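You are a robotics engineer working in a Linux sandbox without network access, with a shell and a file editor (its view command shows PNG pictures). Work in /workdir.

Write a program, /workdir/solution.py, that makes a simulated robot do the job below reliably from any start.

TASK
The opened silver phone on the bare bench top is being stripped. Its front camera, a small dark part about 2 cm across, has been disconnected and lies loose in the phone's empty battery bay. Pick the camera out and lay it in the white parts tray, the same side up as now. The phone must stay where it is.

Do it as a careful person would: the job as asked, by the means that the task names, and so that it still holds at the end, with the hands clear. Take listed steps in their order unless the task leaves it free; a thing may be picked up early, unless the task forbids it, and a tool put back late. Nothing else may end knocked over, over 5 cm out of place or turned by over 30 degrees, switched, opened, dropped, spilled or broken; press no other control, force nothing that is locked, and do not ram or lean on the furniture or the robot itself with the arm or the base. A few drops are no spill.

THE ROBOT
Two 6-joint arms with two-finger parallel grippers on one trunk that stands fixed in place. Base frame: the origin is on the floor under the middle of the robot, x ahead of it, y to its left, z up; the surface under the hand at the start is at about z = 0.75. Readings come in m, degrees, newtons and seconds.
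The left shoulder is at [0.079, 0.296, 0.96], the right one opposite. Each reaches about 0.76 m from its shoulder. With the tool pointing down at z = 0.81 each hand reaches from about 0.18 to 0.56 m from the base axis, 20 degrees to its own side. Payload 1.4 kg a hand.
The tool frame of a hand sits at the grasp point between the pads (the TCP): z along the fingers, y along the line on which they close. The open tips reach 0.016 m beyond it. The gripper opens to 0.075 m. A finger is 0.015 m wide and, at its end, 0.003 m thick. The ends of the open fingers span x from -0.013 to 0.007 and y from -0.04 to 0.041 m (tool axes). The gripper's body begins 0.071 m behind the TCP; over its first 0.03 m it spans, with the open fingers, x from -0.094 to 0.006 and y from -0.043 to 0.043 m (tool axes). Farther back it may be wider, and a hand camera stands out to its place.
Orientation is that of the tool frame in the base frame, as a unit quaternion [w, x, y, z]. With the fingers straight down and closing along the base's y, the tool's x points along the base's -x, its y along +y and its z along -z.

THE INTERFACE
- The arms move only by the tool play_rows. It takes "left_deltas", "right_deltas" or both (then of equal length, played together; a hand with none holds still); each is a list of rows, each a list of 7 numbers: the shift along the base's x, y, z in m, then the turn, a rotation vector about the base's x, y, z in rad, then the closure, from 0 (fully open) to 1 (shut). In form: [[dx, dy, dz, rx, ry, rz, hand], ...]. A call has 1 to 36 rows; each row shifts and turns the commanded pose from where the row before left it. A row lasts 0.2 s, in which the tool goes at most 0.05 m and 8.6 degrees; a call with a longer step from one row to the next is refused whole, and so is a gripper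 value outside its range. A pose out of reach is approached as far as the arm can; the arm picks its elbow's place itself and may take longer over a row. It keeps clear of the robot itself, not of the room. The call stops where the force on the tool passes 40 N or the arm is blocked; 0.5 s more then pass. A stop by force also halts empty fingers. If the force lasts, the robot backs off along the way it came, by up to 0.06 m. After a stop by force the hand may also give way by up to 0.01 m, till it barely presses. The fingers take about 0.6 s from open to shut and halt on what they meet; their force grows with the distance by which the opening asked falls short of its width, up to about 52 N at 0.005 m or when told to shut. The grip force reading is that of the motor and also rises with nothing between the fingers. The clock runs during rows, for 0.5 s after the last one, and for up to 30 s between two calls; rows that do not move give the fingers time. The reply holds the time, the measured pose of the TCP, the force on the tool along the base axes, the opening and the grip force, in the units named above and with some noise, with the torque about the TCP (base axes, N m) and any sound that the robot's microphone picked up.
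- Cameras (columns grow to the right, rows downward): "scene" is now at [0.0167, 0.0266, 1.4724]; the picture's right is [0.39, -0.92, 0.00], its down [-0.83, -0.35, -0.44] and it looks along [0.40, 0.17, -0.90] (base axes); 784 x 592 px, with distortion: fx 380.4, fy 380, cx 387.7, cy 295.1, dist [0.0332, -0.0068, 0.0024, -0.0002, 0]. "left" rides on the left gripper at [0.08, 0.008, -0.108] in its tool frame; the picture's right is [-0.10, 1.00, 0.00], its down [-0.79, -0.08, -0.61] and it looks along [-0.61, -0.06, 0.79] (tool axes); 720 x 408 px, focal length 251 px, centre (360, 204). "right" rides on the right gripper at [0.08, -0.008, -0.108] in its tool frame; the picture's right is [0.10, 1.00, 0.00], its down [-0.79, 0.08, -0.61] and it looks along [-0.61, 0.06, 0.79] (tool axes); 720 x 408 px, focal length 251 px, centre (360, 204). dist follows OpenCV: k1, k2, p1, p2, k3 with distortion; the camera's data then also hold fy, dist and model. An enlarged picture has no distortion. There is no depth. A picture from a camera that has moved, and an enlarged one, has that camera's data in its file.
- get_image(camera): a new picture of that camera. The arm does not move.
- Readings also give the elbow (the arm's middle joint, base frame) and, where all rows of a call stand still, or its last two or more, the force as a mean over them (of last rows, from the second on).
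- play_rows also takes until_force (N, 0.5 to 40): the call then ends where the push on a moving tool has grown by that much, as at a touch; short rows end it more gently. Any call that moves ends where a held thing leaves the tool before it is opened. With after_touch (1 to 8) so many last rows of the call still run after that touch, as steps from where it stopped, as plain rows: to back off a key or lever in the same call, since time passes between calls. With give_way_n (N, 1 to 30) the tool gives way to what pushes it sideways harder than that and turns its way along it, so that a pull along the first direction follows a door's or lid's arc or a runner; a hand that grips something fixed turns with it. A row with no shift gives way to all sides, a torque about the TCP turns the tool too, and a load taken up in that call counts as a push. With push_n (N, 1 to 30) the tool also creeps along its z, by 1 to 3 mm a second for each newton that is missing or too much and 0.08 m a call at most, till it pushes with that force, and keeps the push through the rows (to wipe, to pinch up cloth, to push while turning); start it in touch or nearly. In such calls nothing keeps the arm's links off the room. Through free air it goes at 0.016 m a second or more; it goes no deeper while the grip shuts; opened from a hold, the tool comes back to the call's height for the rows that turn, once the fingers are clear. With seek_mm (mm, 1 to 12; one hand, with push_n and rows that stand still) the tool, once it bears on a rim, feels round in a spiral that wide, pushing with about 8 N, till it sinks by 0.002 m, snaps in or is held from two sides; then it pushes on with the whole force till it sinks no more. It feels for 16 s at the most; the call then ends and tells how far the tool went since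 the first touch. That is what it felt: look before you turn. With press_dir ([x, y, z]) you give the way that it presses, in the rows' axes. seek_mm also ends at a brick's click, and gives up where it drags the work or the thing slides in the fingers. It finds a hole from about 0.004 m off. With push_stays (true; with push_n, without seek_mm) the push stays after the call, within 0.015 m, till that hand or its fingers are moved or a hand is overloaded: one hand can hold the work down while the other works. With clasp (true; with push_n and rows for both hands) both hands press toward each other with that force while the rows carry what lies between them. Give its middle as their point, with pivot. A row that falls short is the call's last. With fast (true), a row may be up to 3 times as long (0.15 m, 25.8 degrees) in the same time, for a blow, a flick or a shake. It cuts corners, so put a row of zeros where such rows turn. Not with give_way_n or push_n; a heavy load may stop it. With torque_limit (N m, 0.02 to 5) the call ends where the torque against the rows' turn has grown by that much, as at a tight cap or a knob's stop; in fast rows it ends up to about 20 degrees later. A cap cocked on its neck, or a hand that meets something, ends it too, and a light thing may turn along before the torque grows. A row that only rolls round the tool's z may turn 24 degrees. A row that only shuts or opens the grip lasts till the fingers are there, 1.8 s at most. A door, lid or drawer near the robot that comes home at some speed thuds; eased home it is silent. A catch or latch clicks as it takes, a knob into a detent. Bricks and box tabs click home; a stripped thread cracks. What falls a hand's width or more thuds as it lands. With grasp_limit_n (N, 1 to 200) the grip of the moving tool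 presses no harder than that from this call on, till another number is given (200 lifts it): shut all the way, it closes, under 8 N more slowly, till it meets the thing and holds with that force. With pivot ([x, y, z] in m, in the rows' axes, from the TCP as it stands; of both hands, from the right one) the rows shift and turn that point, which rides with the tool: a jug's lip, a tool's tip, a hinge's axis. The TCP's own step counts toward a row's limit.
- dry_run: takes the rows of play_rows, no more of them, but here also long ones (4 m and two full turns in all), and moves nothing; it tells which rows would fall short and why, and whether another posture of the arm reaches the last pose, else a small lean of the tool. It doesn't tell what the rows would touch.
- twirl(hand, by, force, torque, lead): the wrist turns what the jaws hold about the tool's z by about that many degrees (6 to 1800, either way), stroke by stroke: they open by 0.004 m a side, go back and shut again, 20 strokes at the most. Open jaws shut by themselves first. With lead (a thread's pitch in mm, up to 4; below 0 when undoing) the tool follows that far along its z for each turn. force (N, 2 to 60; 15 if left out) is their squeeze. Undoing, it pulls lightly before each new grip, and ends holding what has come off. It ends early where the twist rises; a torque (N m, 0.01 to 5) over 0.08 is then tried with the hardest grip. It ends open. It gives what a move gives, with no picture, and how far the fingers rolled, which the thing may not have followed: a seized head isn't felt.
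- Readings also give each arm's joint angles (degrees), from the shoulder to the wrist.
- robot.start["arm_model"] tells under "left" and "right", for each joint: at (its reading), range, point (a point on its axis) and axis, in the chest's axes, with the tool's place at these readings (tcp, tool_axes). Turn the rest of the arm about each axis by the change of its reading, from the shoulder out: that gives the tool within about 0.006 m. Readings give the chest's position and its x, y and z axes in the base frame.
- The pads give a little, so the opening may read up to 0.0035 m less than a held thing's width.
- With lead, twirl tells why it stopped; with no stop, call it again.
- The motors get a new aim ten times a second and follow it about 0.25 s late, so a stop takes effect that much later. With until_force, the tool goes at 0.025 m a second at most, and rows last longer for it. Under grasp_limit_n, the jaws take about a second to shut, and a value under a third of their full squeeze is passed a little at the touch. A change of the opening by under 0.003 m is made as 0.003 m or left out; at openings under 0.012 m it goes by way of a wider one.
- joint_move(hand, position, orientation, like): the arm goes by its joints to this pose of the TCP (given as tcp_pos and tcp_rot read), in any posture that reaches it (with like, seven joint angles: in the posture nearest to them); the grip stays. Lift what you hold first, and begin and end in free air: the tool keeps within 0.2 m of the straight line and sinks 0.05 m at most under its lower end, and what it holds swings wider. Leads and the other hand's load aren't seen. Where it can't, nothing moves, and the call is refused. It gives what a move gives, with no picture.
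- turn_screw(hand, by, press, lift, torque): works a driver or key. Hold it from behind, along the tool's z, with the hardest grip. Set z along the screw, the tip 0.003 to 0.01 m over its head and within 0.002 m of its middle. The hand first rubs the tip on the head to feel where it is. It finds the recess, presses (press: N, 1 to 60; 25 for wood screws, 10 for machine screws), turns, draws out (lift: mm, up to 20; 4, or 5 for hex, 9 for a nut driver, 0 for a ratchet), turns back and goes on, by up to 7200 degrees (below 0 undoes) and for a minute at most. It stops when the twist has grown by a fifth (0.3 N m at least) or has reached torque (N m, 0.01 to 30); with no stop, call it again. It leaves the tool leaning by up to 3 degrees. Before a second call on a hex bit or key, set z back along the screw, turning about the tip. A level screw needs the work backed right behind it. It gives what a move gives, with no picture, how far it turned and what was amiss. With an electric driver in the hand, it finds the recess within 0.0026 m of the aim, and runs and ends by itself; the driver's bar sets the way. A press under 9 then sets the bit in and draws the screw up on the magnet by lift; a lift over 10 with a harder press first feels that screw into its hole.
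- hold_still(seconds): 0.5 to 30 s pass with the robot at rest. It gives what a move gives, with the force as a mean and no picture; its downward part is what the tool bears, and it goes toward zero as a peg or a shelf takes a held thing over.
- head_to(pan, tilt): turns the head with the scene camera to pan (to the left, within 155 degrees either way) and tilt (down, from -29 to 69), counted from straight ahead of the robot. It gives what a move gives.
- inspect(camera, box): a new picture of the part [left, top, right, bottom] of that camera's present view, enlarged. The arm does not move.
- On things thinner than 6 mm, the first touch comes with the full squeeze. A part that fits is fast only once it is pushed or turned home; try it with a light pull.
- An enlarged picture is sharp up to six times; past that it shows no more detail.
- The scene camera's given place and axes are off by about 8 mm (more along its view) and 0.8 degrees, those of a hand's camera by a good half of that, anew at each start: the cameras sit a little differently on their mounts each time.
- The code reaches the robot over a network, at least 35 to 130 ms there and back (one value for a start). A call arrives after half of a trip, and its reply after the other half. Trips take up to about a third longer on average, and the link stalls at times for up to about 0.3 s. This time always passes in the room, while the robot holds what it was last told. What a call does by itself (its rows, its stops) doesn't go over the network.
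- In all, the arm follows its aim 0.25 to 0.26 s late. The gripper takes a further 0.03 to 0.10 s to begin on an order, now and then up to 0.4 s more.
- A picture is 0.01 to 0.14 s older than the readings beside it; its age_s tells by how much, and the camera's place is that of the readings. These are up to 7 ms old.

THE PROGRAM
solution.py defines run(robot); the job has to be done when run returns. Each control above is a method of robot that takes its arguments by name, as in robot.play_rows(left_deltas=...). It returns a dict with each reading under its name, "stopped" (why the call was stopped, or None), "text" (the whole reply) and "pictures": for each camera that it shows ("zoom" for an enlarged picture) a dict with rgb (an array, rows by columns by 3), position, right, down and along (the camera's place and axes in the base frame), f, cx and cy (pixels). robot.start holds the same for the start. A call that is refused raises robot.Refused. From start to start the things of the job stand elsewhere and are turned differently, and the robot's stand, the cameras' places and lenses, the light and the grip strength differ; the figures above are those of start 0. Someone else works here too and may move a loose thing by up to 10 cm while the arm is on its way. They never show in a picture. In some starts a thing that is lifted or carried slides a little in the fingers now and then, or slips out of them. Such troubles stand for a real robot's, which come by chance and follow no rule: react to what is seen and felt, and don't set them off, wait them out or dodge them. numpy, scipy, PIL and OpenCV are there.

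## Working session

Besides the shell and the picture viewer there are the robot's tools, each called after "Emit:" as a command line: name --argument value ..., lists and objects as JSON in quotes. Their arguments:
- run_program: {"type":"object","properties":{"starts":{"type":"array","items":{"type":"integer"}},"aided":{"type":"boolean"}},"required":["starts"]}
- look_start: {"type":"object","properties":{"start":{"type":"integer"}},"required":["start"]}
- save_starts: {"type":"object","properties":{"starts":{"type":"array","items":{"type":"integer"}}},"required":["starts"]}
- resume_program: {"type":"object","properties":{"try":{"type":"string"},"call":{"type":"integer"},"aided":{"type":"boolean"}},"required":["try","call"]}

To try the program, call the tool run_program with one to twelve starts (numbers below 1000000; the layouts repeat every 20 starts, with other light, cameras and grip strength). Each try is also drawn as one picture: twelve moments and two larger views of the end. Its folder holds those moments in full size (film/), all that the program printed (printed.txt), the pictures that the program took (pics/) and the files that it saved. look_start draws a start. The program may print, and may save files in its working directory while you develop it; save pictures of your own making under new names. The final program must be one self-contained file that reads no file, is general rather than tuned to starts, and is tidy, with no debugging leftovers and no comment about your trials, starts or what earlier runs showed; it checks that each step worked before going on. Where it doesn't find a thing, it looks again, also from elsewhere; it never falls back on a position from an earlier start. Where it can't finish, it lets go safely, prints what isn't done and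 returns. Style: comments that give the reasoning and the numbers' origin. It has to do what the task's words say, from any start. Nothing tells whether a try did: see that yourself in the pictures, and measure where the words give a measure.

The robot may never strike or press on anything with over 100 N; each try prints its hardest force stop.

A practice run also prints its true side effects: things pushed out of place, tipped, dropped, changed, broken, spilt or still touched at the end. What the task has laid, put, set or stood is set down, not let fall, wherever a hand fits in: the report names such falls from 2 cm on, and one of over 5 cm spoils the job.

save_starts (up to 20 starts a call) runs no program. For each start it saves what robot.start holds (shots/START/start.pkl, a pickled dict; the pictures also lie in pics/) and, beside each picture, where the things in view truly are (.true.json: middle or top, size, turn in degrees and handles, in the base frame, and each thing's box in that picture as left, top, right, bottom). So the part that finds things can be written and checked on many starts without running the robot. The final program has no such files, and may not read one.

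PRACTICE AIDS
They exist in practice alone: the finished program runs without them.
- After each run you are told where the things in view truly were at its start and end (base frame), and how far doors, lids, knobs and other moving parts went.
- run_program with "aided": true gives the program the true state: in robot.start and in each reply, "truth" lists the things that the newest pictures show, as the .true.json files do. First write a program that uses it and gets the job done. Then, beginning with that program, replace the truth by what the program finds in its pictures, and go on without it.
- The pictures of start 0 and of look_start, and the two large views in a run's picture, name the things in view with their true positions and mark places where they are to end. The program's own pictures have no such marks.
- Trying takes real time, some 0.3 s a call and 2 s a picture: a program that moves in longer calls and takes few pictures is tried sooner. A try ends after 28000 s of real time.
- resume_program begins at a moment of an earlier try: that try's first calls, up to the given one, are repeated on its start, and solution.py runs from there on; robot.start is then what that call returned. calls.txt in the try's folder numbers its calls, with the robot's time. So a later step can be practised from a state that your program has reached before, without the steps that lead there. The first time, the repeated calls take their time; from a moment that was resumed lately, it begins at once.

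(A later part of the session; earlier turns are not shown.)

Emit:
run_program --starts '[21,22,27,35]' --aided true

```text
start 21: the program ran to its end; ended at 448 s after 197 calls; force stops 0; side effects: none; picture: runs/047_start21/film.png
truly, at the start (base frame, m): front camera middle [0.426, 0.099, 0.753], turned -90.0 degrees; white parts tray top [0.337, -0.108, 0.753], turned -27.0 degrees; opened phone middle [0.43, 0.09, 0.753], turned -90.0 degrees; parts tray middle [0.337, -0.108, 0.757], turned -27.0 degrees; speaker module middle [0.38, 0.07, 0.753], turned -90.0 degrees; logic board middle [0.439, 0.082, 0.753], turned -90.0 degrees; rear camera middle [0.491, 0.07, 0.753], turned -90.0 degrees; fan rotor middle [0.547, 0.46, 1.156], turned to -0.2 degrees (shut 0.0, open 360.0); tweezer arm middle [0.709, -0.136, 0.792], turned to 3.2 degrees (shut 0.0, open 3.0)
truly, at the end (base frame, m): front camera middle [0.413, 0.088, 0.755], turned 64.0 degrees; white parts tray top [0.337, -0.108, 0.753], turned -27.0 degrees; opened phone middle [0.43, 0.09, 0.753], turned -90.0 degrees; parts tray middle [0.337, -0.108, 0.757], turned -27.0 degrees; speaker module middle [0.379, 0.07, 0.753], turned -90.0 degrees; phone screw middle [0.398, 0.077, 0.753], turned -90.0 degrees; phone screw middle [0.391, 0.061, 0.753], turned -90.0 degrees; logic board middle [0.439, 0.081, 0.753], turned -90.0 degrees; table fan middle [0.551, 0.524, 0.935], turned -90.0 degrees; rear camera middle [0.491, 0.069, 0.753], turned -90.0 degrees; fan rotor middle [0.547, 0.46, 1.156], turned to -0.2 degrees (shut 0.0, open 360.0); tilting fan head middle [0.547, 0.489, 1.157], turned to -0.0 degrees (shut 0.0, open 30.0); speaker module middle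 [0.649, 0.256, 0.8], turned -85.0 degrees; opened phone middle [0.697, 0.28, 0.8], turned -85.0 degrees
truly, parts that move: fan rotor turns from 0 (shut) to 360 (open) degrees: -0.2 at the start, -0.2 to -0.2 on the way, -0.2 at the end; tweezer arm turns from 0 (shut) to 3 (open) degrees: 3.2 at the start, 3.2 to 3.2 on the way, 3.2 at the end; tilting fan head turns from 0 (shut) to 30 (open) degrees: -0 at the start, -0 to -0 on the way, -0 at the end
(setup: the fingers did not close on the part)
0 [-17, -2] z5 t16 y154 -> ['phone, tray or part is', 'phone, tray or part is', 'phone, tray or part is', 'phone, tray or part is', 'phone, tray or part is', 'phone, tray or part is', 'phone, tray or part is', 'phone, tray or part is', 'phone, tray or part is', 'phone, tray or part is'] FAIL t16 151 ph 0.0

start 22: the program ran to its end; ended at 629 s after 350 calls; force stops 0; side effects: front camera is still touched; picture: runs/047_start22/film.png
truly, at the start (base frame, m): front camera middle [0.476, 0.099, 0.753], turned -90.0 degrees; white parts tray top [0.451, -0.092, 0.753], turned 121.0 degrees; opened phone middle [0.48, 0.09, 0.753], turned -90.0 degrees; speaker module middle [0.43, 0.07, 0.753], turned -90.0 degrees; logic board middle [0.489, 0.082, 0.753], turned -90.0 degrees; parts tray middle [0.451, -0.092, 0.757], turned 121.0 degrees; rear camera middle [0.541, 0.07, 0.753], turned -90.0 degrees
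truly, at the end (base frame, m): front camera middle [0.258, 0.306, 0.931], turned -177.0 degrees; white parts tray top [0.451, -0.096, 0.753], turned 121.0 degrees; opened phone middle [0.482, 0.085, 0.753], turned -91.0 degrees; parts tray middle [0.451, -0.096, 0.757], turned 121.0 degrees; speaker module middle [0.432, 0.066, 0.753], turned -91.0 degrees; logic board middle [0.492, 0.077, 0.753], turned -91.0 degrees; phone screw middle [0.513, 0.057, 0.753], turned -91.0 degrees; rear camera middle [0.543, 0.065, 0.753], turned -91.0 degrees; table fan middle [0.601, 0.524, 0.935], turned -90.0 degrees; fan rotor middle [0.597, 0.46, 1.156], turned to -0.2 degrees (shut 0.0, open 360.0); tilting fan head middle [0.597, 0.489, 1.157], turned to -0.0 degrees (shut 0.0, open 30.0)
truly, parts that move: fan rotor turns from 0 (shut) to 360 (open) degrees: -0.2 at the start, -0.2 to -0.2 on the way, -0.2 at the end; tilting fan head turns from 0 (shut) to 30 (open) degrees: -0 at the start, -0 to -0 on the way, -0 at the end; tweezer arm turns from 0 (shut) to 3 (open) degrees: 3.2 at the start, 3.2 to 3.2 on the way, 3.2 at the end; brass-capped screwdriver swivel turns from 0 (shut) to 360 (open) degrees: -0.2 at the start, -0.2 to -0.2 on the way, -0.2 at the end; cross screwdriver swivel turns from 0 (shut) to 360 (open) degrees: -1.6 at the start, -1.6 to -1.6 on the way, -1.6 at the end; fan dial turns from 0 (shut) to 120 (open) degrees: 0 at the start, 0 to 0 on the way, 0 at the end; right folding leg turns from 0 (shut) to 102 (open) degrees: 0.1 at the start, 0.1 to 0.1 on the way, 0.1 at the end
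0 [-17, -31] z9 t11 y-10 -> [] OK t0 77 ph 1.0
1 [-3, -2] z5 t13 y-1 -> ['fingers did not close ', 'phone, tray or part is', 'phone, tray or part is', 'phone, tray or part is', 'phone, tray or part is', 'phone, tray or part is', 'phone, tray or part is', 'phone, tray or part is', 'phone, tray or part is', 'phone, tray or part is'] FAIL t14 177 ph 2.0

start 27: the program ran to its end; ended at 170 s after 137 calls; force stops 0; side effects: none; picture: runs/047_start27/film.png
truly, at the start (base frame, m): front camera middle [0.476, 0.149, 0.753], turned -90.0 degrees; white parts tray top [0.45, -0.088, 0.753], turned 84.0 degrees; opened phone middle [0.48, 0.14, 0.753], turned -90.0 degrees; parts tray middle [0.45, -0.088, 0.757], turned 84.0 degrees; speaker module middle [0.43, 0.12, 0.753], turned -90.0 degrees; logic board middle [0.489, 0.132, 0.753], turned -90.0 degrees; fan dial middle [0.566, 0.581, 0.951], turned to 0.0 degrees (shut 0.0, open 120.0); fan rotor middle [0.597, 0.51, 1.156], turned to -0.2 degrees (shut 0.0, open 360.0); tilting fan head middle [0.597, 0.539, 1.157], turned to -0.0 degrees (shut 0.0, open 30.0); table fan middle [0.601, 0.574, 0.935], turned -90.0 degrees
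truly, at the end (base frame, m): front camera middle [0.476, 0.149, 0.753], turned -90.0 degrees; white parts tray top [0.45, -0.088, 0.753], turned 84.0 degrees; opened phone middle [0.48, 0.14, 0.753], turned -90.0 degrees; phone screw middle [0.417, 0.129, 0.753], turned -90.0 degrees; speaker module middle [0.43, 0.12, 0.753], turned -90.0 degrees; phone screw middle [0.448, 0.127, 0.753], turned -90.0 degrees; phone screw middle [0.441, 0.112, 0.753], turned -90.0 degrees; logic board middle [0.489, 0.132, 0.753], turned -90.0 degrees; parts tray middle [0.45, -0.088, 0.757], turned 84.0 degrees; phone screw middle [0.51, 0.112, 0.753], turned -90.0 degrees; phone screw middle [0.53, 0.128, 0.753], turned -90.0 degrees; rear camera middle [0.541, 0.12, 0.753], turned -90.0 degrees; fan dial middle [0.566, 0.581, 0.951], turned to 0.0 degrees (shut 0.0, open 120.0); fan rotor middle [0.597, 0.51, 1.156], turned to -0.2 degrees (shut 0.0, open 360.0); table fan middle [0.601, 0.574, 0.935], turned -90.0 degrees
truly, parts that move: fan dial turns from 0 (shut) to 120 (open) degrees: 0 at the start, 0 to 0 on the way, 0 at the end; fan rotor turns from 0 (shut) to 360 (open) degrees: -0.2 at the start, -0.2 to -0.2 on the way, -0.2 at the end; tilting fan head turns from 0 (shut) to 30 (open) degrees: -0 at the start, -0 to -0 on the way, -0 at the end; tweezer arm turns from 0 (shut) to 3 (open) degrees: 3.2 at the start, 3.2 to 3.2 on the way, 3.2 at the end
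(setup: the fingertips do not show clearly)
0 [-4, 9] z3 t0 y0 -> ['fingertips do not show', 'fingertips do not show', 'fingertips do not show', 'fingertips do not show', 'fingertips do not show', 'fingertips do not show', 'fingertips do not show', 'fingertips do not show'] FAIL t0 121 ph 0.0

start 35: the program ran to its end; ended at 474 s after 266 calls; force stops 0; side effects: none; picture: runs/047_start35/film.png
truly, at the start (base frame, m): front camera middle [0.476, 0.149, 0.753], turned -90.0 degrees; white parts tray top [0.413, -0.14, 0.753], turned -9.0 degrees; opened phone middle [0.48, 0.14, 0.753], turned -90.0 degrees; speaker module middle [0.43, 0.12, 0.753], turned -90.0 degrees; logic board middle [0.49, 0.132, 0.753], turned -90.0 degrees; parts tray middle [0.413, -0.14, 0.757], turned -9.0 degrees; rear camera middle [0.541, 0.12, 0.753], turned -90.0 degrees; speaker module middle [0.699, 0.306, 0.8], turned -85.0 degrees; opened phone middle [0.747, 0.33, 0.8], turned -85.0 degrees; logic board middle [0.757, 0.322, 0.799], turned -85.0 degrees; opened phone middle [0.759, 0.327, 0.793], turned -82.0 degrees
truly, at the end (base frame, m): front camera middle [0.47, 0.1, 0.756], turned -55.0 degrees; white parts tray top [0.413, -0.14, 0.753], turned -9.0 degrees; opened phone middle [0.479, 0.141, 0.753], turned -90.0 degrees; parts tray middle [0.413, -0.14, 0.757], turned -9.0 degrees; speaker module middle [0.429, 0.121, 0.753], turned -90.0 degrees; logic board middle [0.489, 0.132, 0.753], turned -90.0 degrees; rear camera middle [0.54, 0.12, 0.753], turned -90.0 degrees; table fan middle [0.601, 0.574, 0.935], turned -90.0 degrees; fan rotor middle [0.597, 0.509, 1.156], turned to -0.2 degrees (shut 0.0, open 360.0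)
truly, parts that move: fan rotor turns from 0 (shut) to 360 (open) degrees: -0.2 at the start, -0.2 to -0.2 on the way, -0.2 at the end; tweezer arm turns from 0 (shut) to 3 (open) degrees: 3.2 at the start, 3.2 to 3.2 on the way, 3.2 at the end
0 [-4, -30] z9 t9 y16 -> ['part is not where it w', 'part is not where it w', 'phone, tray or part is', 'phone, tray or part is', 'phone, tray or part is', 'phone, tray or part is', 'phone, tray or part is', 'phone, tray or part is', 'phone, tray or part is', 'phone, tray or part is'] FAIL t22 218 ph 1.0
```

```bash
cd /workdir && ls && wc -l src/*.py && cat src/a_vision.py
```

```text
__pycache__
arm0.py
brief.sh
build.sh
felt.py
kin.py
leads.py
lib.py
mont.py
phonemoves.py
pics
reg.py
runs
scale.py
shots
show.py
show.sh
solution.py
src
src_013
src_020
src_030
src_036
src_046
start0
summ.py
t1.py
t10.py
t11.py
t12.py
t13.py
t14.py
t15.py
t16.py
t17.py
t18.py
t2.py
t3.py
t4.py
t5.py
t6.py
t7.py
t8.py
t9.py
touchstat.py
tv.py
  476 src/a_vision.py
  215 src/b_arm.py
  394 src/c_job.py
   65 src/dev.py
   37 src/exp1.py
   23 src/exp2.py
   26 src/exp3.py
   16 src/exp4.py
   29 src/exp5.py
   38 src/exp6.py
   40 src/exp7.py
   10 src/exp8.py
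   29 src/exp9.py
 1398 total
"""Lift the loose front camera out of the opened phone and lay it in the white parts tray.

The head camera finds phone, tray and part to about 2 cm.  The arm's readings are off by up to
1 cm and 6 degrees, and the part's cube is only 9 mm wide, so the last approach is steered by
the hand camera, which shows the part and the fingertips together; the height comes from a light
touch.  The job is a loop of look, pick, carry and set down.  It ends when a look with both hands
drawn back shows the part lens up in the tray, so a lost part or a moved tray is one more round.
A part that has fallen on its lens is first turned over on the bare bench.

Lengths are in m, forces in N and angles in rad; tilts, and what a comment marks so, are in degrees.
"""
import re
from collections import namedtuple
from itertools import islice, product

import cv2
import numpy as np
from scipy.spatial import KDTree
from scipy.spatial.transform import Rotation

MM = 0.001
UP = np.array([0.0, 0.0, 1.0])

# The things, measured in enlarged pictures.  Heights count from the bench top.
BENCH_Z = 0.75                      # given; a touch finds the exact height
PHONE_SIZE = (0.138, 0.067)
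BAY_SIZE = (0.087, 0.039)
BAY_AT = (-4.5 * MM, 9.5 * MM)      # from the phone's middle, toward its top and its left
BAY_FLOOR = 1 * MM
BOARD_TOP = 5 * MM                  # the boards and modules around the bay
PHONE_DETAIL = 2.8 * MM             # mean height of the chips and screws that pictures are matched by
TRAY_SIZE = (0.140, 0.110)
TRAY_FLOOR = 3 * MM
TRAY_RIM = 14 * MM
TRAY_WALL = 3 * MM                  # its thickness

# The part in mm, lens up: a cube with the lens, on a black flex that bears the connector and has
# a wing with a boss.  The origin is under the lens, x points away from the connector, y to the left.
FLEX = [(3.0, 5.8), (4.5, 4.8), (5.0, 0.0), (4.8, -3.2), (1.6, -5.0), (0.0, -6.6), (-0.5, -9.9),
        (-3.0, -11.3), (-7.9, -11.3), (-10.1, -9.9), (-9.0, -6.9), (-9.4, -4.8), (-10.9, -4.5),
        (-11.8, -1.8), (-11.8, 3.2), (-10.0, 5.8), (-4.8, 5.0)]
CUBE_SIZE = (8.4, 9.4)
CUBE_HEIGHT = 4.0
LENS_RADIUS = 2.6
CONNECTOR_AT = (-8.3, 0.4)
CONNECTOR_SIZE = (4.0, 8.6)
BOSS_AT = (-3.0, -7.9)

# How the part can look: which side is up, and how much light ground around it is matched too (none
# for a part on the dark logic board).  The least score lies between what the part itself scores
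# (from about 0.75, 0.73 and 0.45 on) and what the phone's own fittings do (up to 0.62, 0.63 and 0.31).
Look = namedtuple("Look", "lens_up rim least_score")
LOOKS = (Look(True, 1.5 * MM, 0.65), Look(True, 0, 0.68), Look(False, 0, 0.38))
PART_WINDOW = 0.036                 # holds the part in any turn about its lens

# The hand, from the robot's description.
FULL_OPENING = 0.075
FINGER_WIDTH = 15 * MM
TIP_THICKNESS = 3 * MM
STATED_TIP = np.array([7, 0, 16]) * MM      # tool frame: the fingers' corner that the hand camera faces
TIP_SIGHT = np.array([-0.073, 0.0, 0.124])  # from the hand camera to that corner
TIP_PIXEL = (360, 155)                      # where it shows
HAND_PICTURE = (720, 408)
ARM_RADIUS = 0.04                           # half a link's width

# A grip: the fingers' heading and the tips' place (mm) on the part, the least and the most that the
# pads then stand apart, and a handicap.  The fingers reach ahead of their tips, so only heading 0
# takes the cube's two free sides.  A part that sits askew reads up to 2.5 mm wider.
Grip = namedtuple("Grip", "turn middle least_width width handicap")
EDGE_WIDTH = 14.5 * MM              # the least for a grip on the flex's edges; the cube's diagonal is less
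WING_AHEAD = -np.pi / 2
GRIP_FORCE = 12                     # a quarter of the full squeeze; the part weighs about a gram
FINGER_GAP = 4 * MM                 # beside the part, on the way down and on letting go
GRIP_PLAY = 2.8 * MM                # most sideways error; leaves over 1 mm of that gap
GRIP_RANGE = (-1 * MM, 4.8 * MM)    # along the heading: short of it lies the wing, past it the cube ends
GRIP_AIM = 0.5 * MM                 # near the short end, since tips that push slide ahead

# Tilts of the fingers.  From 6 degrees on, the same corner is lowest whatever the readings' error.
# More tilt gives more reach; at about 50 degrees the hand camera would meet the bench.
GRIP_TILTS = range(6, 31, 3)
RELEASE_TILTS = range(6, 40, 3)
TIPPING = 27                        # most that a held part is tipped up; its end then hangs 5 mm low

# Moving.
CARRY_HEIGHT = 0.035                # clears the tray's rim despite the readings' error, and no more
SHADOWLESS_HEIGHT = 0.15            # the fingers' own shadows no longer join them in the picture
HOVER_HEIGHT = 0.04                 # clears the phone while only the head camera has placed it
LOW_HEIGHT = 0.022                  # from here on down, the tips creep
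TRAY_MARGIN = 0.035                 # from the walls: the part reaches 14 mm, and places err by 2 cm
TRAIL = 7 * MM                      # how far the soft joints stay behind their aim
MOST_LEAD = 10 * MM                 # sideways; tips that trail more are stuck, and would drag what holds them
SLOW = 8 * MM                       # a row's length near things; in free air it is 20 mm
CREEP = 2 * MM                      # one step near a surface; against it, that adds under 1 N
FIRM_PUSH = 8                       # surely a touch: over twice what the joints' friction reads as
PARK = np.array([0.26, 0.31, 0.93])     # the left hand's rest, short of the bench and out of the view

# Turning the part over; see Job.turn_over.
STEEP_TILT = 42
BACK_TILT = -28                     # at -40 degrees the gripper's body would meet the bench
LOOSE_GRIP = 2
PIVOT_PUSH = 10                     # a loosely held part swings round at 5 to 7 N
MOST_DRAG = 14                      # once it has, the tips themselves rub on the bench and can jam
RUN_UP = 0.05                       # the slanting way down to the turning place
# Circles (how far ahead, radius) that must be bare bench: for the fingers, then for the gripper's
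# body, which hangs low 0.13 m ahead of the tips when they lean back.
TURNING_ROOM = np.array([(-0.03, 0.03), (0, 0.04), (0.05, 0.045), (0.11, 0.055), (0.16, 0.055)])

# Looking.
WORK_AREA = np.array([0.45, 0.0]), np.array([0.25, 0.42])   # middle and half size of the hands' reach
HEAD_ANGLES = ((0, 58), (-20, 62), (20, 66))                # degrees; each shows that area
ROUNDS = 16                         # one does the job, one checks it; each fall can cost four more

Found = namedtuple("Found", "xy yaw score")
Box = namedtuple("Box", "xy yaw size")
Part = namedtuple("Part", "xy yaw look")


# ---------------------------------------------------------------- geometry

def turn(vector):
    return Rotation.from_rotvec(vector).as_matrix()


def turn_between(start, end):
    return Rotation.from_matrix(end @ start.T).as_rotvec()


def flat_turn(yaw):
    return turn(yaw * UP)[:2, :2]


def rectangle(size, middle=(0.0, 0.0)):
    return np.array([(1, 1), (1, -1), (-1, -1), (-1, 1)]) * np.array(size) / 2 + middle


def circle(radius, middle=(0.0, 0.0)):
    angles = np.linspace(0, 2 * np.pi, 24, endpoint=False)
    return radius * np.column_stack([np.cos(angles), np.sin(angles)]) + middle


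def margin_inside(xy, box):
    """How far a point lies inside a box; negative outside."""
    local = flat_turn(box.yaw).T @ (xy - box.xy)
    return float(np.min(np.array(box.size) / 2 - np.abs(local)))


# ---------------------------------------------------------------- pictures

class View:
    """A picture with its camera."""

    def __init__(self, picture):
        self.picture = picture
        self.rgb = np.ascontiguousarray(picture["rgb"])
        self.size = np.array(self.rgb.shape[1::-1])
        self.position = np.array(picture["position"], float)
        self.axes = np.array([picture[name] for name in ("right", "down", "along")], float)
        self.focal = np.array([picture["f"], picture.get("fy") or picture["f"]])
        self.middle = np.array([picture["cx"], picture["cy"]])
        self.dist = picture.get("dist")

    def turned(self, rotation, pivot):
        """The same picture, its camera turned about a point."""
        view = View(self.picture)
        view.position = pivot + rotation @ (self.position - pivot)
        view.axes = self.axes @ rotation.T
        return view

    def project(self, points):
        local = (points - self.position) @ self.axes.T
        depth = np.maximum(local[..., 2], 1e-3)
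        x, y = local[..., 0] / depth, local[..., 1] / depth
        if self.dist is not None:
            k1, k2, p1, p2, k3 = self.dist
            r2 = np.minimum(x * x + y * y, 3.0)     # the polynomial only holds within the picture
            gain = 1 + r2 * (k1 + r2 * (k2 + r2 * k3))
            x, y = (x * gain + 2 * p1 * x * y + p2 * (r2 + 2 * x * x),
                    y * gain + p1 * (r2 + 2 * y * y) + 2 * p2 * x * y)
        return np.stack([x, y], -1) * self.focal + self.middle

    def rays(self, pixels):
        """Lines of sight; for pictures without distortion."""
        return self.axes[2] + (pixels - self.middle) / self.focal @ self.axes[:2]

    def slope(self, xy, z):
        """Parallax in a plan of height z: how far a point at xy seems shifted per unit it is higher."""
        return (xy - self.position[:2]) / (self.position[2] - z)


def enlarge(robot, camera, size, pixel, zoom):
    """A new picture of the part around a pixel, kept inside the camera's view of this size."""
    half = np.array(size) / (2 * zoom)
    middle = np.clip(pixel, half, size - half)
    box = np.round(np.append(middle - half, middle + half)).astype(int).tolist()
    return View(robot.inspect(camera=camera, box=box)["pictures"]["zoom"])


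class Plan:
    """A view redrawn as a map of a level plane: columns follow x, rows follow y."""

    def __init__(self, view, xy, z, half, step):
        counts = np.ceil(np.broadcast_to(half, 2) / step).astype(int)
        self.corner, self.step = xy - counts * step, step
        grid = np.stack(np.meshgrid(*(np.arange(2 * n + 1) for n in counts)), -1)
        places = self.place(grid)
        pixels = view.project(np.dstack([places, np.full(places.shape[:2], z)])) - 0.5
        self.seen = np.all((pixels >= 0) & (pixels <= view.size - 1), -1)
        # Where the picture is finer than the map, blur it first, so that it does not alias.
        scale = view.focal[0] * step / np.linalg.norm(np.append(xy, z) - view.position)
        source = cv2.GaussianBlur(view.rgb, (0, 0), max(0.35 * scale, 0.3))
        self.rgb = cv2.remap(source, pixels.astype(np.float32), None, cv2.INTER_LINEAR,
                             borderMode=cv2.BORDER_REPLICATE)

    def place(self, pixels):
        return self.corner + np.asarray(pixels) * self.step


def paint(canvas, outline, step, value):
    """Fill an outline that is given about the canvas's middle."""
    pixels = outline / step + canvas.shape[0] // 2
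    cv2.fillPoly(canvas, [np.round(pixels * 16).astype(np.int32)], value, cv2.LINE_AA, 4)


def best_fit(plan, scores_at, yaws):
    """The place and turn with the highest score; scores_at(yaw) gives a map of the plan's size."""
    best = Found(None, 0.0, -np.inf)
    for yaw in yaws:
        _, score, _, pixel = cv2.minMaxLoc(scores_at(yaw))
        if score > best.score:
            best = Found(plan.place(pixel), yaw, score)
    return best


def against_bench(plan):
    """Masks of what is less yellow than the beige bench, and of what is much darker.

    Both are ratios to the plan's median, which is bench, so exposure and colour cast drop out.
    The log of blue over red is higher by 0.12 on the tray and by 0.2 on the phone.
    """
    logs = np.log(cv2.GaussianBlur(plan.rgb.astype(np.float32), (0, 0), 1.0) + 5)
    blueness, brightness = logs[..., 2] - logs[..., 0], logs.mean(-1)
    dark = brightness < np.percentile(brightness[plan.seen], 70) - 0.65
    bench_blueness = np.percentile(blueness[plan.seen & ~dark], 30)
    return blueness > bench_blueness + 0.065, dark


def find_box(plan, evidence, size, least_score):
    """The box with most evidence (-1 to 1) inside it and least in a 15 mm band around it, or None.

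    A thing in full view scores about 0.85, and half of that with half of it hidden.
    """
    evidence = np.where(plan.seen, evidence, 0).astype(np.float32)
    outer_size = np.array(size) + 0.03
    width = int(np.hypot(*outer_size) / plan.step) | 1

    def scores_at(yaw):
        inner, outer = np.zeros((2, width, width), np.uint8)
        paint(inner, rectangle(size) @ flat_turn(yaw).T, plan.step, 255)
        paint(outer, rectangle(outer_size) @ flat_turn(yaw).T, plan.step, 255)
        band = cv2.subtract(outer, inner)
        kernel = (inner / inner.sum() - band / band.sum()) / 2
        return cv2.filter2D(evidence, -1, kernel.astype(np.float32), borderType=cv2.BORDER_CONSTANT)

    fit = best_fit(plan, scores_at, np.radians(np.arange(-90, 90, 3)))
    return Box(fit.xy, fit.yaw, size) if fit.score > least_score else None


def find_phone(view, xy, half):
    """The phone: a grey rectangle on bare bench, part dark boards and part bright metal."""
    plan = Plan(view, xy, BENCH_Z + PHONE_DETAIL, half, 2 * MM)
    grey, dark = against_bench(plan)
    dark_share = cv2.blur(dark.astype(np.float32), (25, 25))
    mixed = (dark_share > 0.03) & (dark_share < 0.8)
    return find_box(plan, np.where(grey, mixed * 1.0, -1.0), PHONE_SIZE, 0.6)


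def find_bay(view, phone):
    """The battery bay: of its two possible places in the phone, the brighter one."""
    bays = [Box(phone.xy + flat_turn(yaw) @ BAY_AT, yaw, BAY_SIZE) for yaw in (phone.yaw, phone.yaw + np.pi)]
    plan = Plan(view, phone.xy, BENCH_Z + BAY_FLOOR, PHONE_SIZE[0] / 2, 1 * MM)

    def brightness(bay):
        mask = np.zeros(plan.seen.shape, np.uint8)
        paint(mask, bay.xy - phone.xy + rectangle(BAY_SIZE) @ flat_turn(bay.yaw).T, plan.step, 255)
        return plan.rgb[mask > 0].mean()

    return max(bays, key=brightness)


def find_tray(view, xy, half, arm_points=(), least_score=0.6):
    """The tray: a white rectangle on bare bench.  Dark things and the white arm do not count."""
    z = BENCH_Z + TRAY_RIM / 2
    plan = Plan(view, xy, z, half, 2 * MM)
    places = plan.place(np.stack(np.indices(plan.seen.shape)[::-1], -1))
    for point in arm_points:
        scale = (view.position[2] - z) / (view.position[2] - point[2])
        shadow = view.position + scale * (point - view.position)
        plan.seen &= np.linalg.norm(places - shadow[:2], axis=-1) > scale * ARM_RADIUS
    grey, dark = against_bench(plan)
    return find_box(plan, np.where(grey, 1.0, -1.0) * ~dark, TRAY_SIZE, least_score)


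def find_clutter(view):
    """Points of all that is not bare bench and is bigger than the part."""
    plan = Plan(view, WORK_AREA[0], BENCH_Z, WORK_AREA[1] + 0.05, 4 * MM)
    grey, dark = against_bench(plan)
    clutter = cv2.morphologyEx((grey | dark | ~plan.seen).astype(np.uint8), cv2.MORPH_OPEN, np.ones((7, 7)))
    return KDTree(plan.place(np.argwhere(clutter)[:, ::-1]))


def part_points(points, yaw, lens_up):
    """Points of the part (mm) as offsets on the bench; lying on its lens, it shows mirrored."""
    return np.array(points) * (1, 1 if lens_up else -1) @ flat_turn(yaw).T * MM


def disc(diameter, step):
    return cv2.getStructuringElement(cv2.MORPH_ELLIPSE, (int(diameter / step) | 1,) * 2)


def draw_face(yaw, slope, step):
    """How the part shows lens up in a plan of the floor it lies on: its shades and its mask."""
    shades = np.full((int(PART_WINDOW / step) | 1,) * 2, 200, np.uint8)
    mask = np.zeros_like(shades)
    layers = [(FLEX, 0.3, 0),       # outline, height, shade
              (rectangle(CONNECTOR_SIZE, CONNECTOR_AT), 1.3, 180),
              (rectangle(np.array(CONNECTOR_SIZE) - 1.5, CONNECTOR_AT), 1.3, 0),
              (circle(1.1, BOSS_AT), 0.8, 160),
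              *((rectangle(CUBE_SIZE), height, 130) for height in np.linspace(0.4, CUBE_HEIGHT, 6)),
              (rectangle(CUBE_SIZE), CUBE_HEIGHT, 210),
              (circle(LENS_RADIUS), CUBE_HEIGHT + 0.2, 0)]
    for outline, height, shade in layers:
        outline = part_points(outline, yaw, True) + height * MM * slope
        paint(shades, outline, step, shade)
        paint(mask, outline, step, 255)
    return shades.astype(np.float32), mask


def face_scorer(plan, slope, rim):
    """Normalised correlation with the drawn part.  Logs of the shades tame metal's glints."""
    shades = np.log(plan.rgb.mean(-1, dtype=np.float32) + 15)
    shades -= shades.mean()

    def scores_at(yaw):
        drawn, mask = draw_face(yaw, slope, plan.step)
        mask = (cv2.dilate(mask, disc(2 * rim, plan.step)) > 127).astype(np.float32)
        drawn = mask * (drawn - np.average(drawn, weights=mask))
        mask /= mask.sum()
        spread = cv2.filter2D(shades ** 2, -1, mask) - cv2.filter2D(shades, -1, mask) ** 2
        # The floor under the spread keeps faint stains on a blank surface from scoring.
        return cv2.filter2D(shades, -1, drawn) / np.sqrt(
            np.maximum(spread, 0.05) * np.count_nonzero(mask) * np.sum(drawn ** 2))

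    return scores_at


def back_scorer(plan, slope):
    """The part's back is plain, and the ground may be lighter or darker.  So the score is the share of
    its outline that has an edge along it, less the share of its inside that has any edge."""

    def edges(shades):
        """Their squared steepness (per mm), and the same split by twice their angle, which drops the sign."""
        shades = cv2.GaussianBlur(shades, (0, 0), 0.3 * MM / plan.step)
        x, y = (cv2.Sobel(shades, -1, *axis, scale=MM / plan.step / 8) for axis in ((1, 0), (0, 1)))
        return np.array([x * x + y * y, x * x - y * y, 2 * x * y])

    seen = edges(np.log(plan.rgb.mean(-1, dtype=np.float32) + 15))
    seen /= seen[0] + 0.12 ** 2         # a step of 12 % in brightness counts half; grain makes less

    def scores_at(yaw):
        mask = np.zeros((int(PART_WINDOW / plan.step) | 1,) * 2, np.uint8)
        paint(mask, part_points(FLEX, yaw, False) + CUBE_HEIGHT * MM * slope, plan.step, 255)
        drawn = edges(mask.astype(np.float32))
        inside = (cv2.erode(mask, disc(2.6 * MM, plan.step)) > 127).astype(np.float32)
        kernels = -inside / inside.sum(), *drawn[1:] / drawn[0].sum()
        return sum(cv2.filter2D(layer, -1, kernel) for layer, kernel in zip(seen, kernels))

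    return scores_at


def match_part(view, look, spot, radius, yaws, step):
    border = int(PART_WINDOW / step) // 2
    plan = Plan(view, spot[:2], spot[2], radius + border * step, step)
    slope = view.slope(spot[:2], spot[2])
    scores_at = face_scorer(plan, slope, look.rim) if look.lens_up else back_scorer(plan, slope)
    return best_fit(plan, lambda yaw: np.pad((scores_at(yaw) * plan.seen)[border:-border, border:-border], border),
                    yaws)


def fit_part(view, look, spot, radius, yaw=0.0, swing=180):
    """The best match within radius of a spot and swing degrees of yaw: first coarsely, then finely."""
    fit = match_part(view, look, spot, radius, yaw + np.radians(np.arange(-swing, swing, 10)), 0.5 * MM)
    return match_part(view, look, np.append(fit.xy, spot[2]), 3 * MM,
                      fit.yaw + np.radians(np.arange(-10, 11, 2)), 0.15 * MM)


def find_part(view, xy, radius):
    """The part in a head picture, in whichever of its looks passes its mark by most."""
    fits = [(fit_part(view, look, np.append(xy, BENCH_Z + BAY_FLOOR), radius), look) for look in LOOKS]
    fit, look = max(fits, key=lambda pair: pair[0].score - pair[1].least_score)
    return Part(fit.xy, fit.yaw, look) if fit.score > look.least_score else None


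def find_fingertips(view, tcp, rotation, opening):
    """The point midway between the fingertips in the tool frame, as the hand camera sees it.

    The camera sits some mm off its stated place; measuring tips and part from the same wrong
    place cancels that.  The fingers must stand before a light ground.  Their tips give the
    direction, and the known opening gives the distance.
    """
    grey = cv2.GaussianBlur(cv2.cvtColor(view.rgb, cv2.COLOR_RGB2GRAY), (0, 0), 1.0)
    level = 0.6 * np.percentile(grey, 5) + 0.4 * np.percentile(grey, 60)
    patches = cv2.connectedComponents((grey < level).astype(np.uint8))[1]
    rows, columns = np.nonzero(patches)
    patch = patches[rows, columns]
    rays = view.rays(np.column_stack([columns, rows]) + 0.5) @ rotation
    # Angle in the tool's xz plane (it grows toward the tips), and sideways offset per distance.
    angle = np.arctan2(rays[:, 0], rays[:, 2])
    offset = rays[:, 1] / np.hypot(rays[:, 0], rays[:, 2])
    eye = (view.position - tcp) @ rotation
    stated = STATED_TIP - eye
    distance, stated_angle = np.hypot(stated[0], stated[2]), np.arctan2(stated[0], stated[2])
    tips = []
    for side in (-1, 1):
        near = ((np.abs(offset * distance - stated[1] - side * opening / 2) < 0.018)
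                & (np.abs(angle - stated_angle) * distance < 0.018))
        if near.sum() < 100:
            return None
        near &= patch == np.bincount(patch[near]).argmax()      # the finger, not a shadow beside it
        end = np.sort(angle[near])[-3]
        last = near & (angle > end - 1 * MM / distance)
        if np.ptp(offset[last]) * distance > 2 * TIP_THICKNESS:
            return None
        tips.append((end, offset[last].mean()))
    (end_a, offset_a), (end_b, offset_b) = tips
    measured = (opening + TIP_THICKNESS) / (offset_b - offset_a)
    if abs(end_a - end_b) * distance > 2 * MM or abs(measured - distance) > 0.015:
        return None
    end = (end_a + end_b) / 2
    return eye + measured * np.array([np.sin(end), (offset_a + offset_b) / 2, np.cos(end)])


def phone_features(view, xy, half):
    """SIFT features in a plan of the phone: their places and their descriptors."""
    plan = Plan(view, xy, BENCH_Z + PHONE_DETAIL, half, 0.3 * MM)
    points, descriptors = cv2.SIFT_create(contrastThreshold=0.03).detectAndCompute(
        cv2.cvtColor(plan.rgb, cv2.COLOR_RGB2GRAY), plan.seen.astype(np.uint8))
    return plan.place(np.reshape([point.pt for point in points], (-1, 2))), descriptors


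def locate_camera(view, phone, features):
    """A hand camera's true turn (as a correction of the read one) and place, from the phone.

    features are the phone's as the head camera saw them; the result is in that camera's frame.
    """
    known, known_descriptors = features
    places, descriptors = phone_features(view, phone.xy, 0.11)
    if min(len(places), len(known)) < 20:
        return None
    pairs = np.array([(best.queryIdx, best.trainIdx) for best, second
                      in cv2.BFMatcher().knnMatch(known_descriptors, descriptors, k=2)
                      if best.distance < 0.8 * second.distance])
    if len(pairs) < 20:
        return None
    known, places = known[pairs[:, 0]], places[pairs[:, 1]]
    _, agree = cv2.findHomography(known, places, cv2.RANSAC, 1.2 * MM)
    if agree is None or agree.sum() < 20:
        return None
    known, places = (np.insert(points[agree.ravel() > 0], 2, BENCH_Z + PHONE_DETAIL, axis=1)
                     for points in (known, places))
    _, vector, shift = cv2.solvePnP(
        known, (view.project(places) - view.middle) / view.focal, np.eye(3), None,
        cv2.Rodrigues(view.axes)[0], -view.axes @ view.position[:, None], True)
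    axes = turn(vector.ravel())
    if np.linalg.norm(turn_between(view.axes, axes)) > np.radians(12):      # twice the stated error
        return None
    return axes.T @ view.axes, -axes.T @ shift.ravel()
```

```bash
cd /workdir && cat src/b_arm.py
```

```text
# ---------------------------------------------------------------- arms

class Setback(Exception):
    """A step did not work.  The job draws back, looks again and begins a new round."""


def attitude(yaw, tilt):
    """Fingers down and closing across the heading yaw; the tilt, in degrees, points them ahead."""
    return turn(yaw * UP) @ turn([0, -np.radians(tilt), 0]) @ np.diag([-1.0, 1.0, -1.0])


def heading(vector):
    return np.arctan2(vector[1], vector[0])


def direction(yaw):
    return np.array([np.cos(yaw), np.sin(yaw), 0.0])


def wrap(angle):
    return heading(direction(angle))


def fell_short(text):
    """Whether a reply tells of a pose out of reach, unless it was missed by only a few degrees."""
    short = re.search(r"short by (\S+) m and (\S+) degrees", text)
    return "out of reach" in text and not (short and float(short[1]) < 1 * MM and float(short[2]) < 5)


class Linkage:
    """An arm's joints as the robot states them, to plan reach and to know where the links are."""

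    def __init__(self, start, hand):
        model = start["arm_model"][hand]
        chest, origin = np.array(start["chest axes"]), np.array(start["chest position"])
        self.real_joints = np.any(model["axis"], axis=1)
        self.joints = np.radians(model["at"])[self.real_joints]
        self.limits = np.radians(model["range"])[self.real_joints]
        self.points = np.array(model["point"])[self.real_joints] @ chest + origin
        self.axes = np.array(model["axis"])[self.real_joints] @ chest
        self.tcp = np.array(model["tcp"]) @ chest + origin
        self.rotation = Rotation.from_matrix((model["tool_axes"] @ chest).T).as_matrix()

    def pose(self, joints):
        """The TCP, the tool's rotation, and a point and the direction of each joint's axis."""
        rotation, shift, points, axes = np.eye(3), np.zeros(3), [], []
        steps = turn(self.axes * (joints - self.joints)[:, None])
        for point, axis, step in zip(self.points, self.axes, steps):
            points.append(rotation @ point + shift)
            axes.append(rotation @ axis)
            shift, rotation = shift + rotation @ (point - step @ point), rotation @ step
        return rotation @ self.tcp + shift, rotation @ self.rotation, np.array(points), np.array(axes)

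    def reaches(self, tcp, rotation):
        """Whether a pose can be taken, 7 degrees clear of the joints' ends (by Newton's method)."""
        limits = self.limits + np.radians([7, -7])
        limits[2, 0] = np.radians(25)       # a straighter elbow is too coarse for fine work
        joints = self.joints
        for _ in range(40):
            at, turned, points, axes = self.pose(joints)
            error = np.append(tcp - at, turn_between(turned, rotation))
            if np.abs(error).max() < 1e-4:
                return True
            jacobian = np.hstack([np.cross(axes, at - points), axes])
            step = np.linalg.solve(jacobian @ jacobian.T + 1e-6 * np.eye(6), jacobian @ error)
            joints = np.clip(joints + step * min(1, 0.4 / np.abs(step).max()), *limits.T)
        return False


class Arm:
    """One arm, steered by the point between its fingertips, in the frame of its own readings."""

    def __init__(self, robot, hand):
        self.robot, self.hand = robot, hand
        self.linkage = Linkage(robot.start, hand)
        self.tip_in_tool = STATED_TIP
        self.skew = np.eye(3)           # true attitude = skew @ read attitude
        self.offset = np.zeros(3)       # a place in the readings, less that place by the head camera
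        self.closure = 0.0
        self.friction = 1.5             # N; the push that is read while the hand sinks freely
        self.read(robot.start)
        self.aim = self.tcp, self.rotation

    def read(self, reply):
        w, x, y, z = reply[f"{self.hand}_tcp_rot"]
        self.rotation = Rotation.from_quat([x, y, z, w]).as_matrix()
        self.tcp = np.array(reply[f"{self.hand}_tcp_pos"])
        self.joints = np.radians(reply[f"{self.hand}_joint angles"])[self.linkage.real_joints]
        self.opening = reply[f"{self.hand}_opening"]
        force = reply[f"{self.hand}_wrist_force"]
        self.drag, self.push = np.hypot(*force[:2]), force[2]

    @property
    def tip(self):
        return self.tcp + self.rotation @ self.tip_in_tool

    @property
    def aimed_tip(self):
        return self.aim[0] + self.aim[1] @ self.tip_in_tool

    @property
    def holding(self):
        return self.closure == 1.0 and self.opening > 2 * MM

    def outward(self, place):
        """The heading from the shoulder to a place; the wrist is then in the middle of its range."""
        return heading(place[:2] - self.linkage.points[0, :2])

    def can_work(self, spot, rotation):
        """Whether the fingertips reach a spot and the air above it, with 12 mm to spare."""
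        tcp = spot + 0.012 * direction(self.outward(spot)) - rotation @ self.tip_in_tool
        return all(self.linkage.reaches(tcp + rise * UP, rotation) for rise in (HOVER_HEIGHT, -TRAIL))

    def outline(self):
        """Points along the arm, from the shoulder to the gripper's body."""
        corners = np.vstack([self.linkage.pose(self.joints)[2], self.tcp - 0.08 * self.rotation[:, 2]])
        return np.linspace(corners[:-1], corners[1:], 8).reshape(-1, 3)

    def play(self, rows, **options):
        for first in range(0, len(rows), 36):
            reply = self.robot.play_rows(**{f"{self.hand}_deltas": rows[first:first + 36]}, **options)
            self.read(reply)
            if reply["stopped"] or fell_short(reply["text"]):
                self.aim = self.tcp, self.rotation
                raise Setback(f"the {self.hand} arm: {reply['stopped'] or 'out of reach'}")

    def move(self, tip, rotation, step=0.02):
        """Aim the fingertips at a place, along a straight line.  They trail by up to 1 cm."""
        tcp = tip - rotation @ self.tip_in_tool
        shift, swing = tcp - self.aim[0], turn_between(self.aim[1], rotation)
        count = int(max(np.linalg.norm(shift) / step, np.linalg.norm(swing) / (3.5 * step))) + 1
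        self.aim = tcp, rotation
        self.play([[*(np.append(shift, swing) / count).tolist(), self.closure]] * count)

    def hover(self, place):
        self.move(place.spot + CARRY_HEIGHT * UP, attitude(place.yaw, place.tilt))

    def creep(self, xy, rise):
        """One small step up or down that also takes out half of the sideways error from xy."""
        lead = (self.aimed_tip - self.tip)[:2] + 0.5 * (xy - self.tip[:2])
        lead /= max(np.linalg.norm(lead) / MOST_LEAD, 1)
        self.move(np.append(self.tip[:2] + lead, self.aimed_tip[2] + rise), self.aim[1])

    def ease_off(self):
        """Take back the aim's lead, so that the tips neither press nor drag."""
        self.move(np.append(self.tip[:2], max(self.tip[2], self.aimed_tip[2])), self.aim[1], step=SLOW)

    def rise(self, height):
        """Straight up, creeping while the tips are between the phone's or the tray's walls."""
        start = self.tip
        self.ease_off()
        while self.tip[2] < start[2] + min(height, 0.01):
            self.creep(start[:2], 2 * CREEP if self.tip[2] < start[2] + 1 * MM else CREEP)
        if height > 0.01:
            self.move(self.aimed_tip + (start[2] + height - self.tip[2]) * UP, self.aim[1], step=SLOW)

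    def lower(self, spot, height):
        """Sink toward a spot till the tips are this high over it (False) or touch something (True).

        The joints' friction alone reads as up to 3 N and can hold the tips for four steps, so a touch
        needs both signs: the tips stay put (three steps are enough at the expected height), and the
        force is well over that of free sinking.  At 0.45 N per mm the push is then 3 to 5 N.
        """
        lowest, stalled = self.tip[2], 0
        while self.tip[2] > spot[2] + height:
            self.creep(spot[:2], -CREEP)
            stalled += 1
            if self.tip[2] < lowest - 1 * MM:
                lowest, stalled = self.tip[2], 0
                self.friction += 0.3 * (self.push - self.friction)
            stuck = stalled >= (3 if self.tip[2] < spot[2] + 1 * MM else 5)
            if stuck and self.push > self.friction + 2 or self.push > FIRM_PUSH:
                self.move(self.aimed_tip + max(stalled - 2, 1) * CREEP * UP, self.aim[1])    # a light push stays
                return True
        return False

    def touch_down(self, spot):
        if not self.lower(spot, -0.025):
            raise Setback("the fingertips found no surface")

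    def drag_down(self, ahead):
        """Sink on a slant, so that what touches the bench first is left behind, till the push is firm."""
        for _ in range(45):
            self.move(self.aimed_tip + CREEP * (1.5 * ahead - UP), self.aim[1])
            if self.push > PIVOT_PUSH or self.drag > MOST_DRAG:
                return self.ease_off()
        raise Setback("the fingertips found no surface")

    def open_to(self, opening):
        self.closure = 1 - opening / FULL_OPENING
        self.play([[0] * 6 + [self.closure]] * 2)

    def let_go(self):
        self.open_to(self.opening + 2 * FINGER_GAP)

    def shut(self, force=GRIP_FORCE):
        self.closure = 1.0
        self.play([[0] * 6 + [self.closure]] * 2, grasp_limit_n=force)

    def grip_and_lift(self, grip):
        """The opening tells whether the part is held; the pads give, so it may read a little less."""
        before = self.opening
        self.shut()
        if not grip.least_width < self.opening < grip.width + 2.5 * MM:
            self.open_to(before)        # a finger that stood on the phone takes it back as far as it dragged it
            raise Setback("the fingers did not close on the part")
        self.rise(CARRY_HEIGHT)
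        if not self.holding:
            raise Setback("the part slipped out of the fingers")

    def look(self, zoom):
        """The hand camera's picture around the fingertips."""
        return enlarge(self.robot, self.hand, HAND_PICTURE, TIP_PIXEL, zoom)
```

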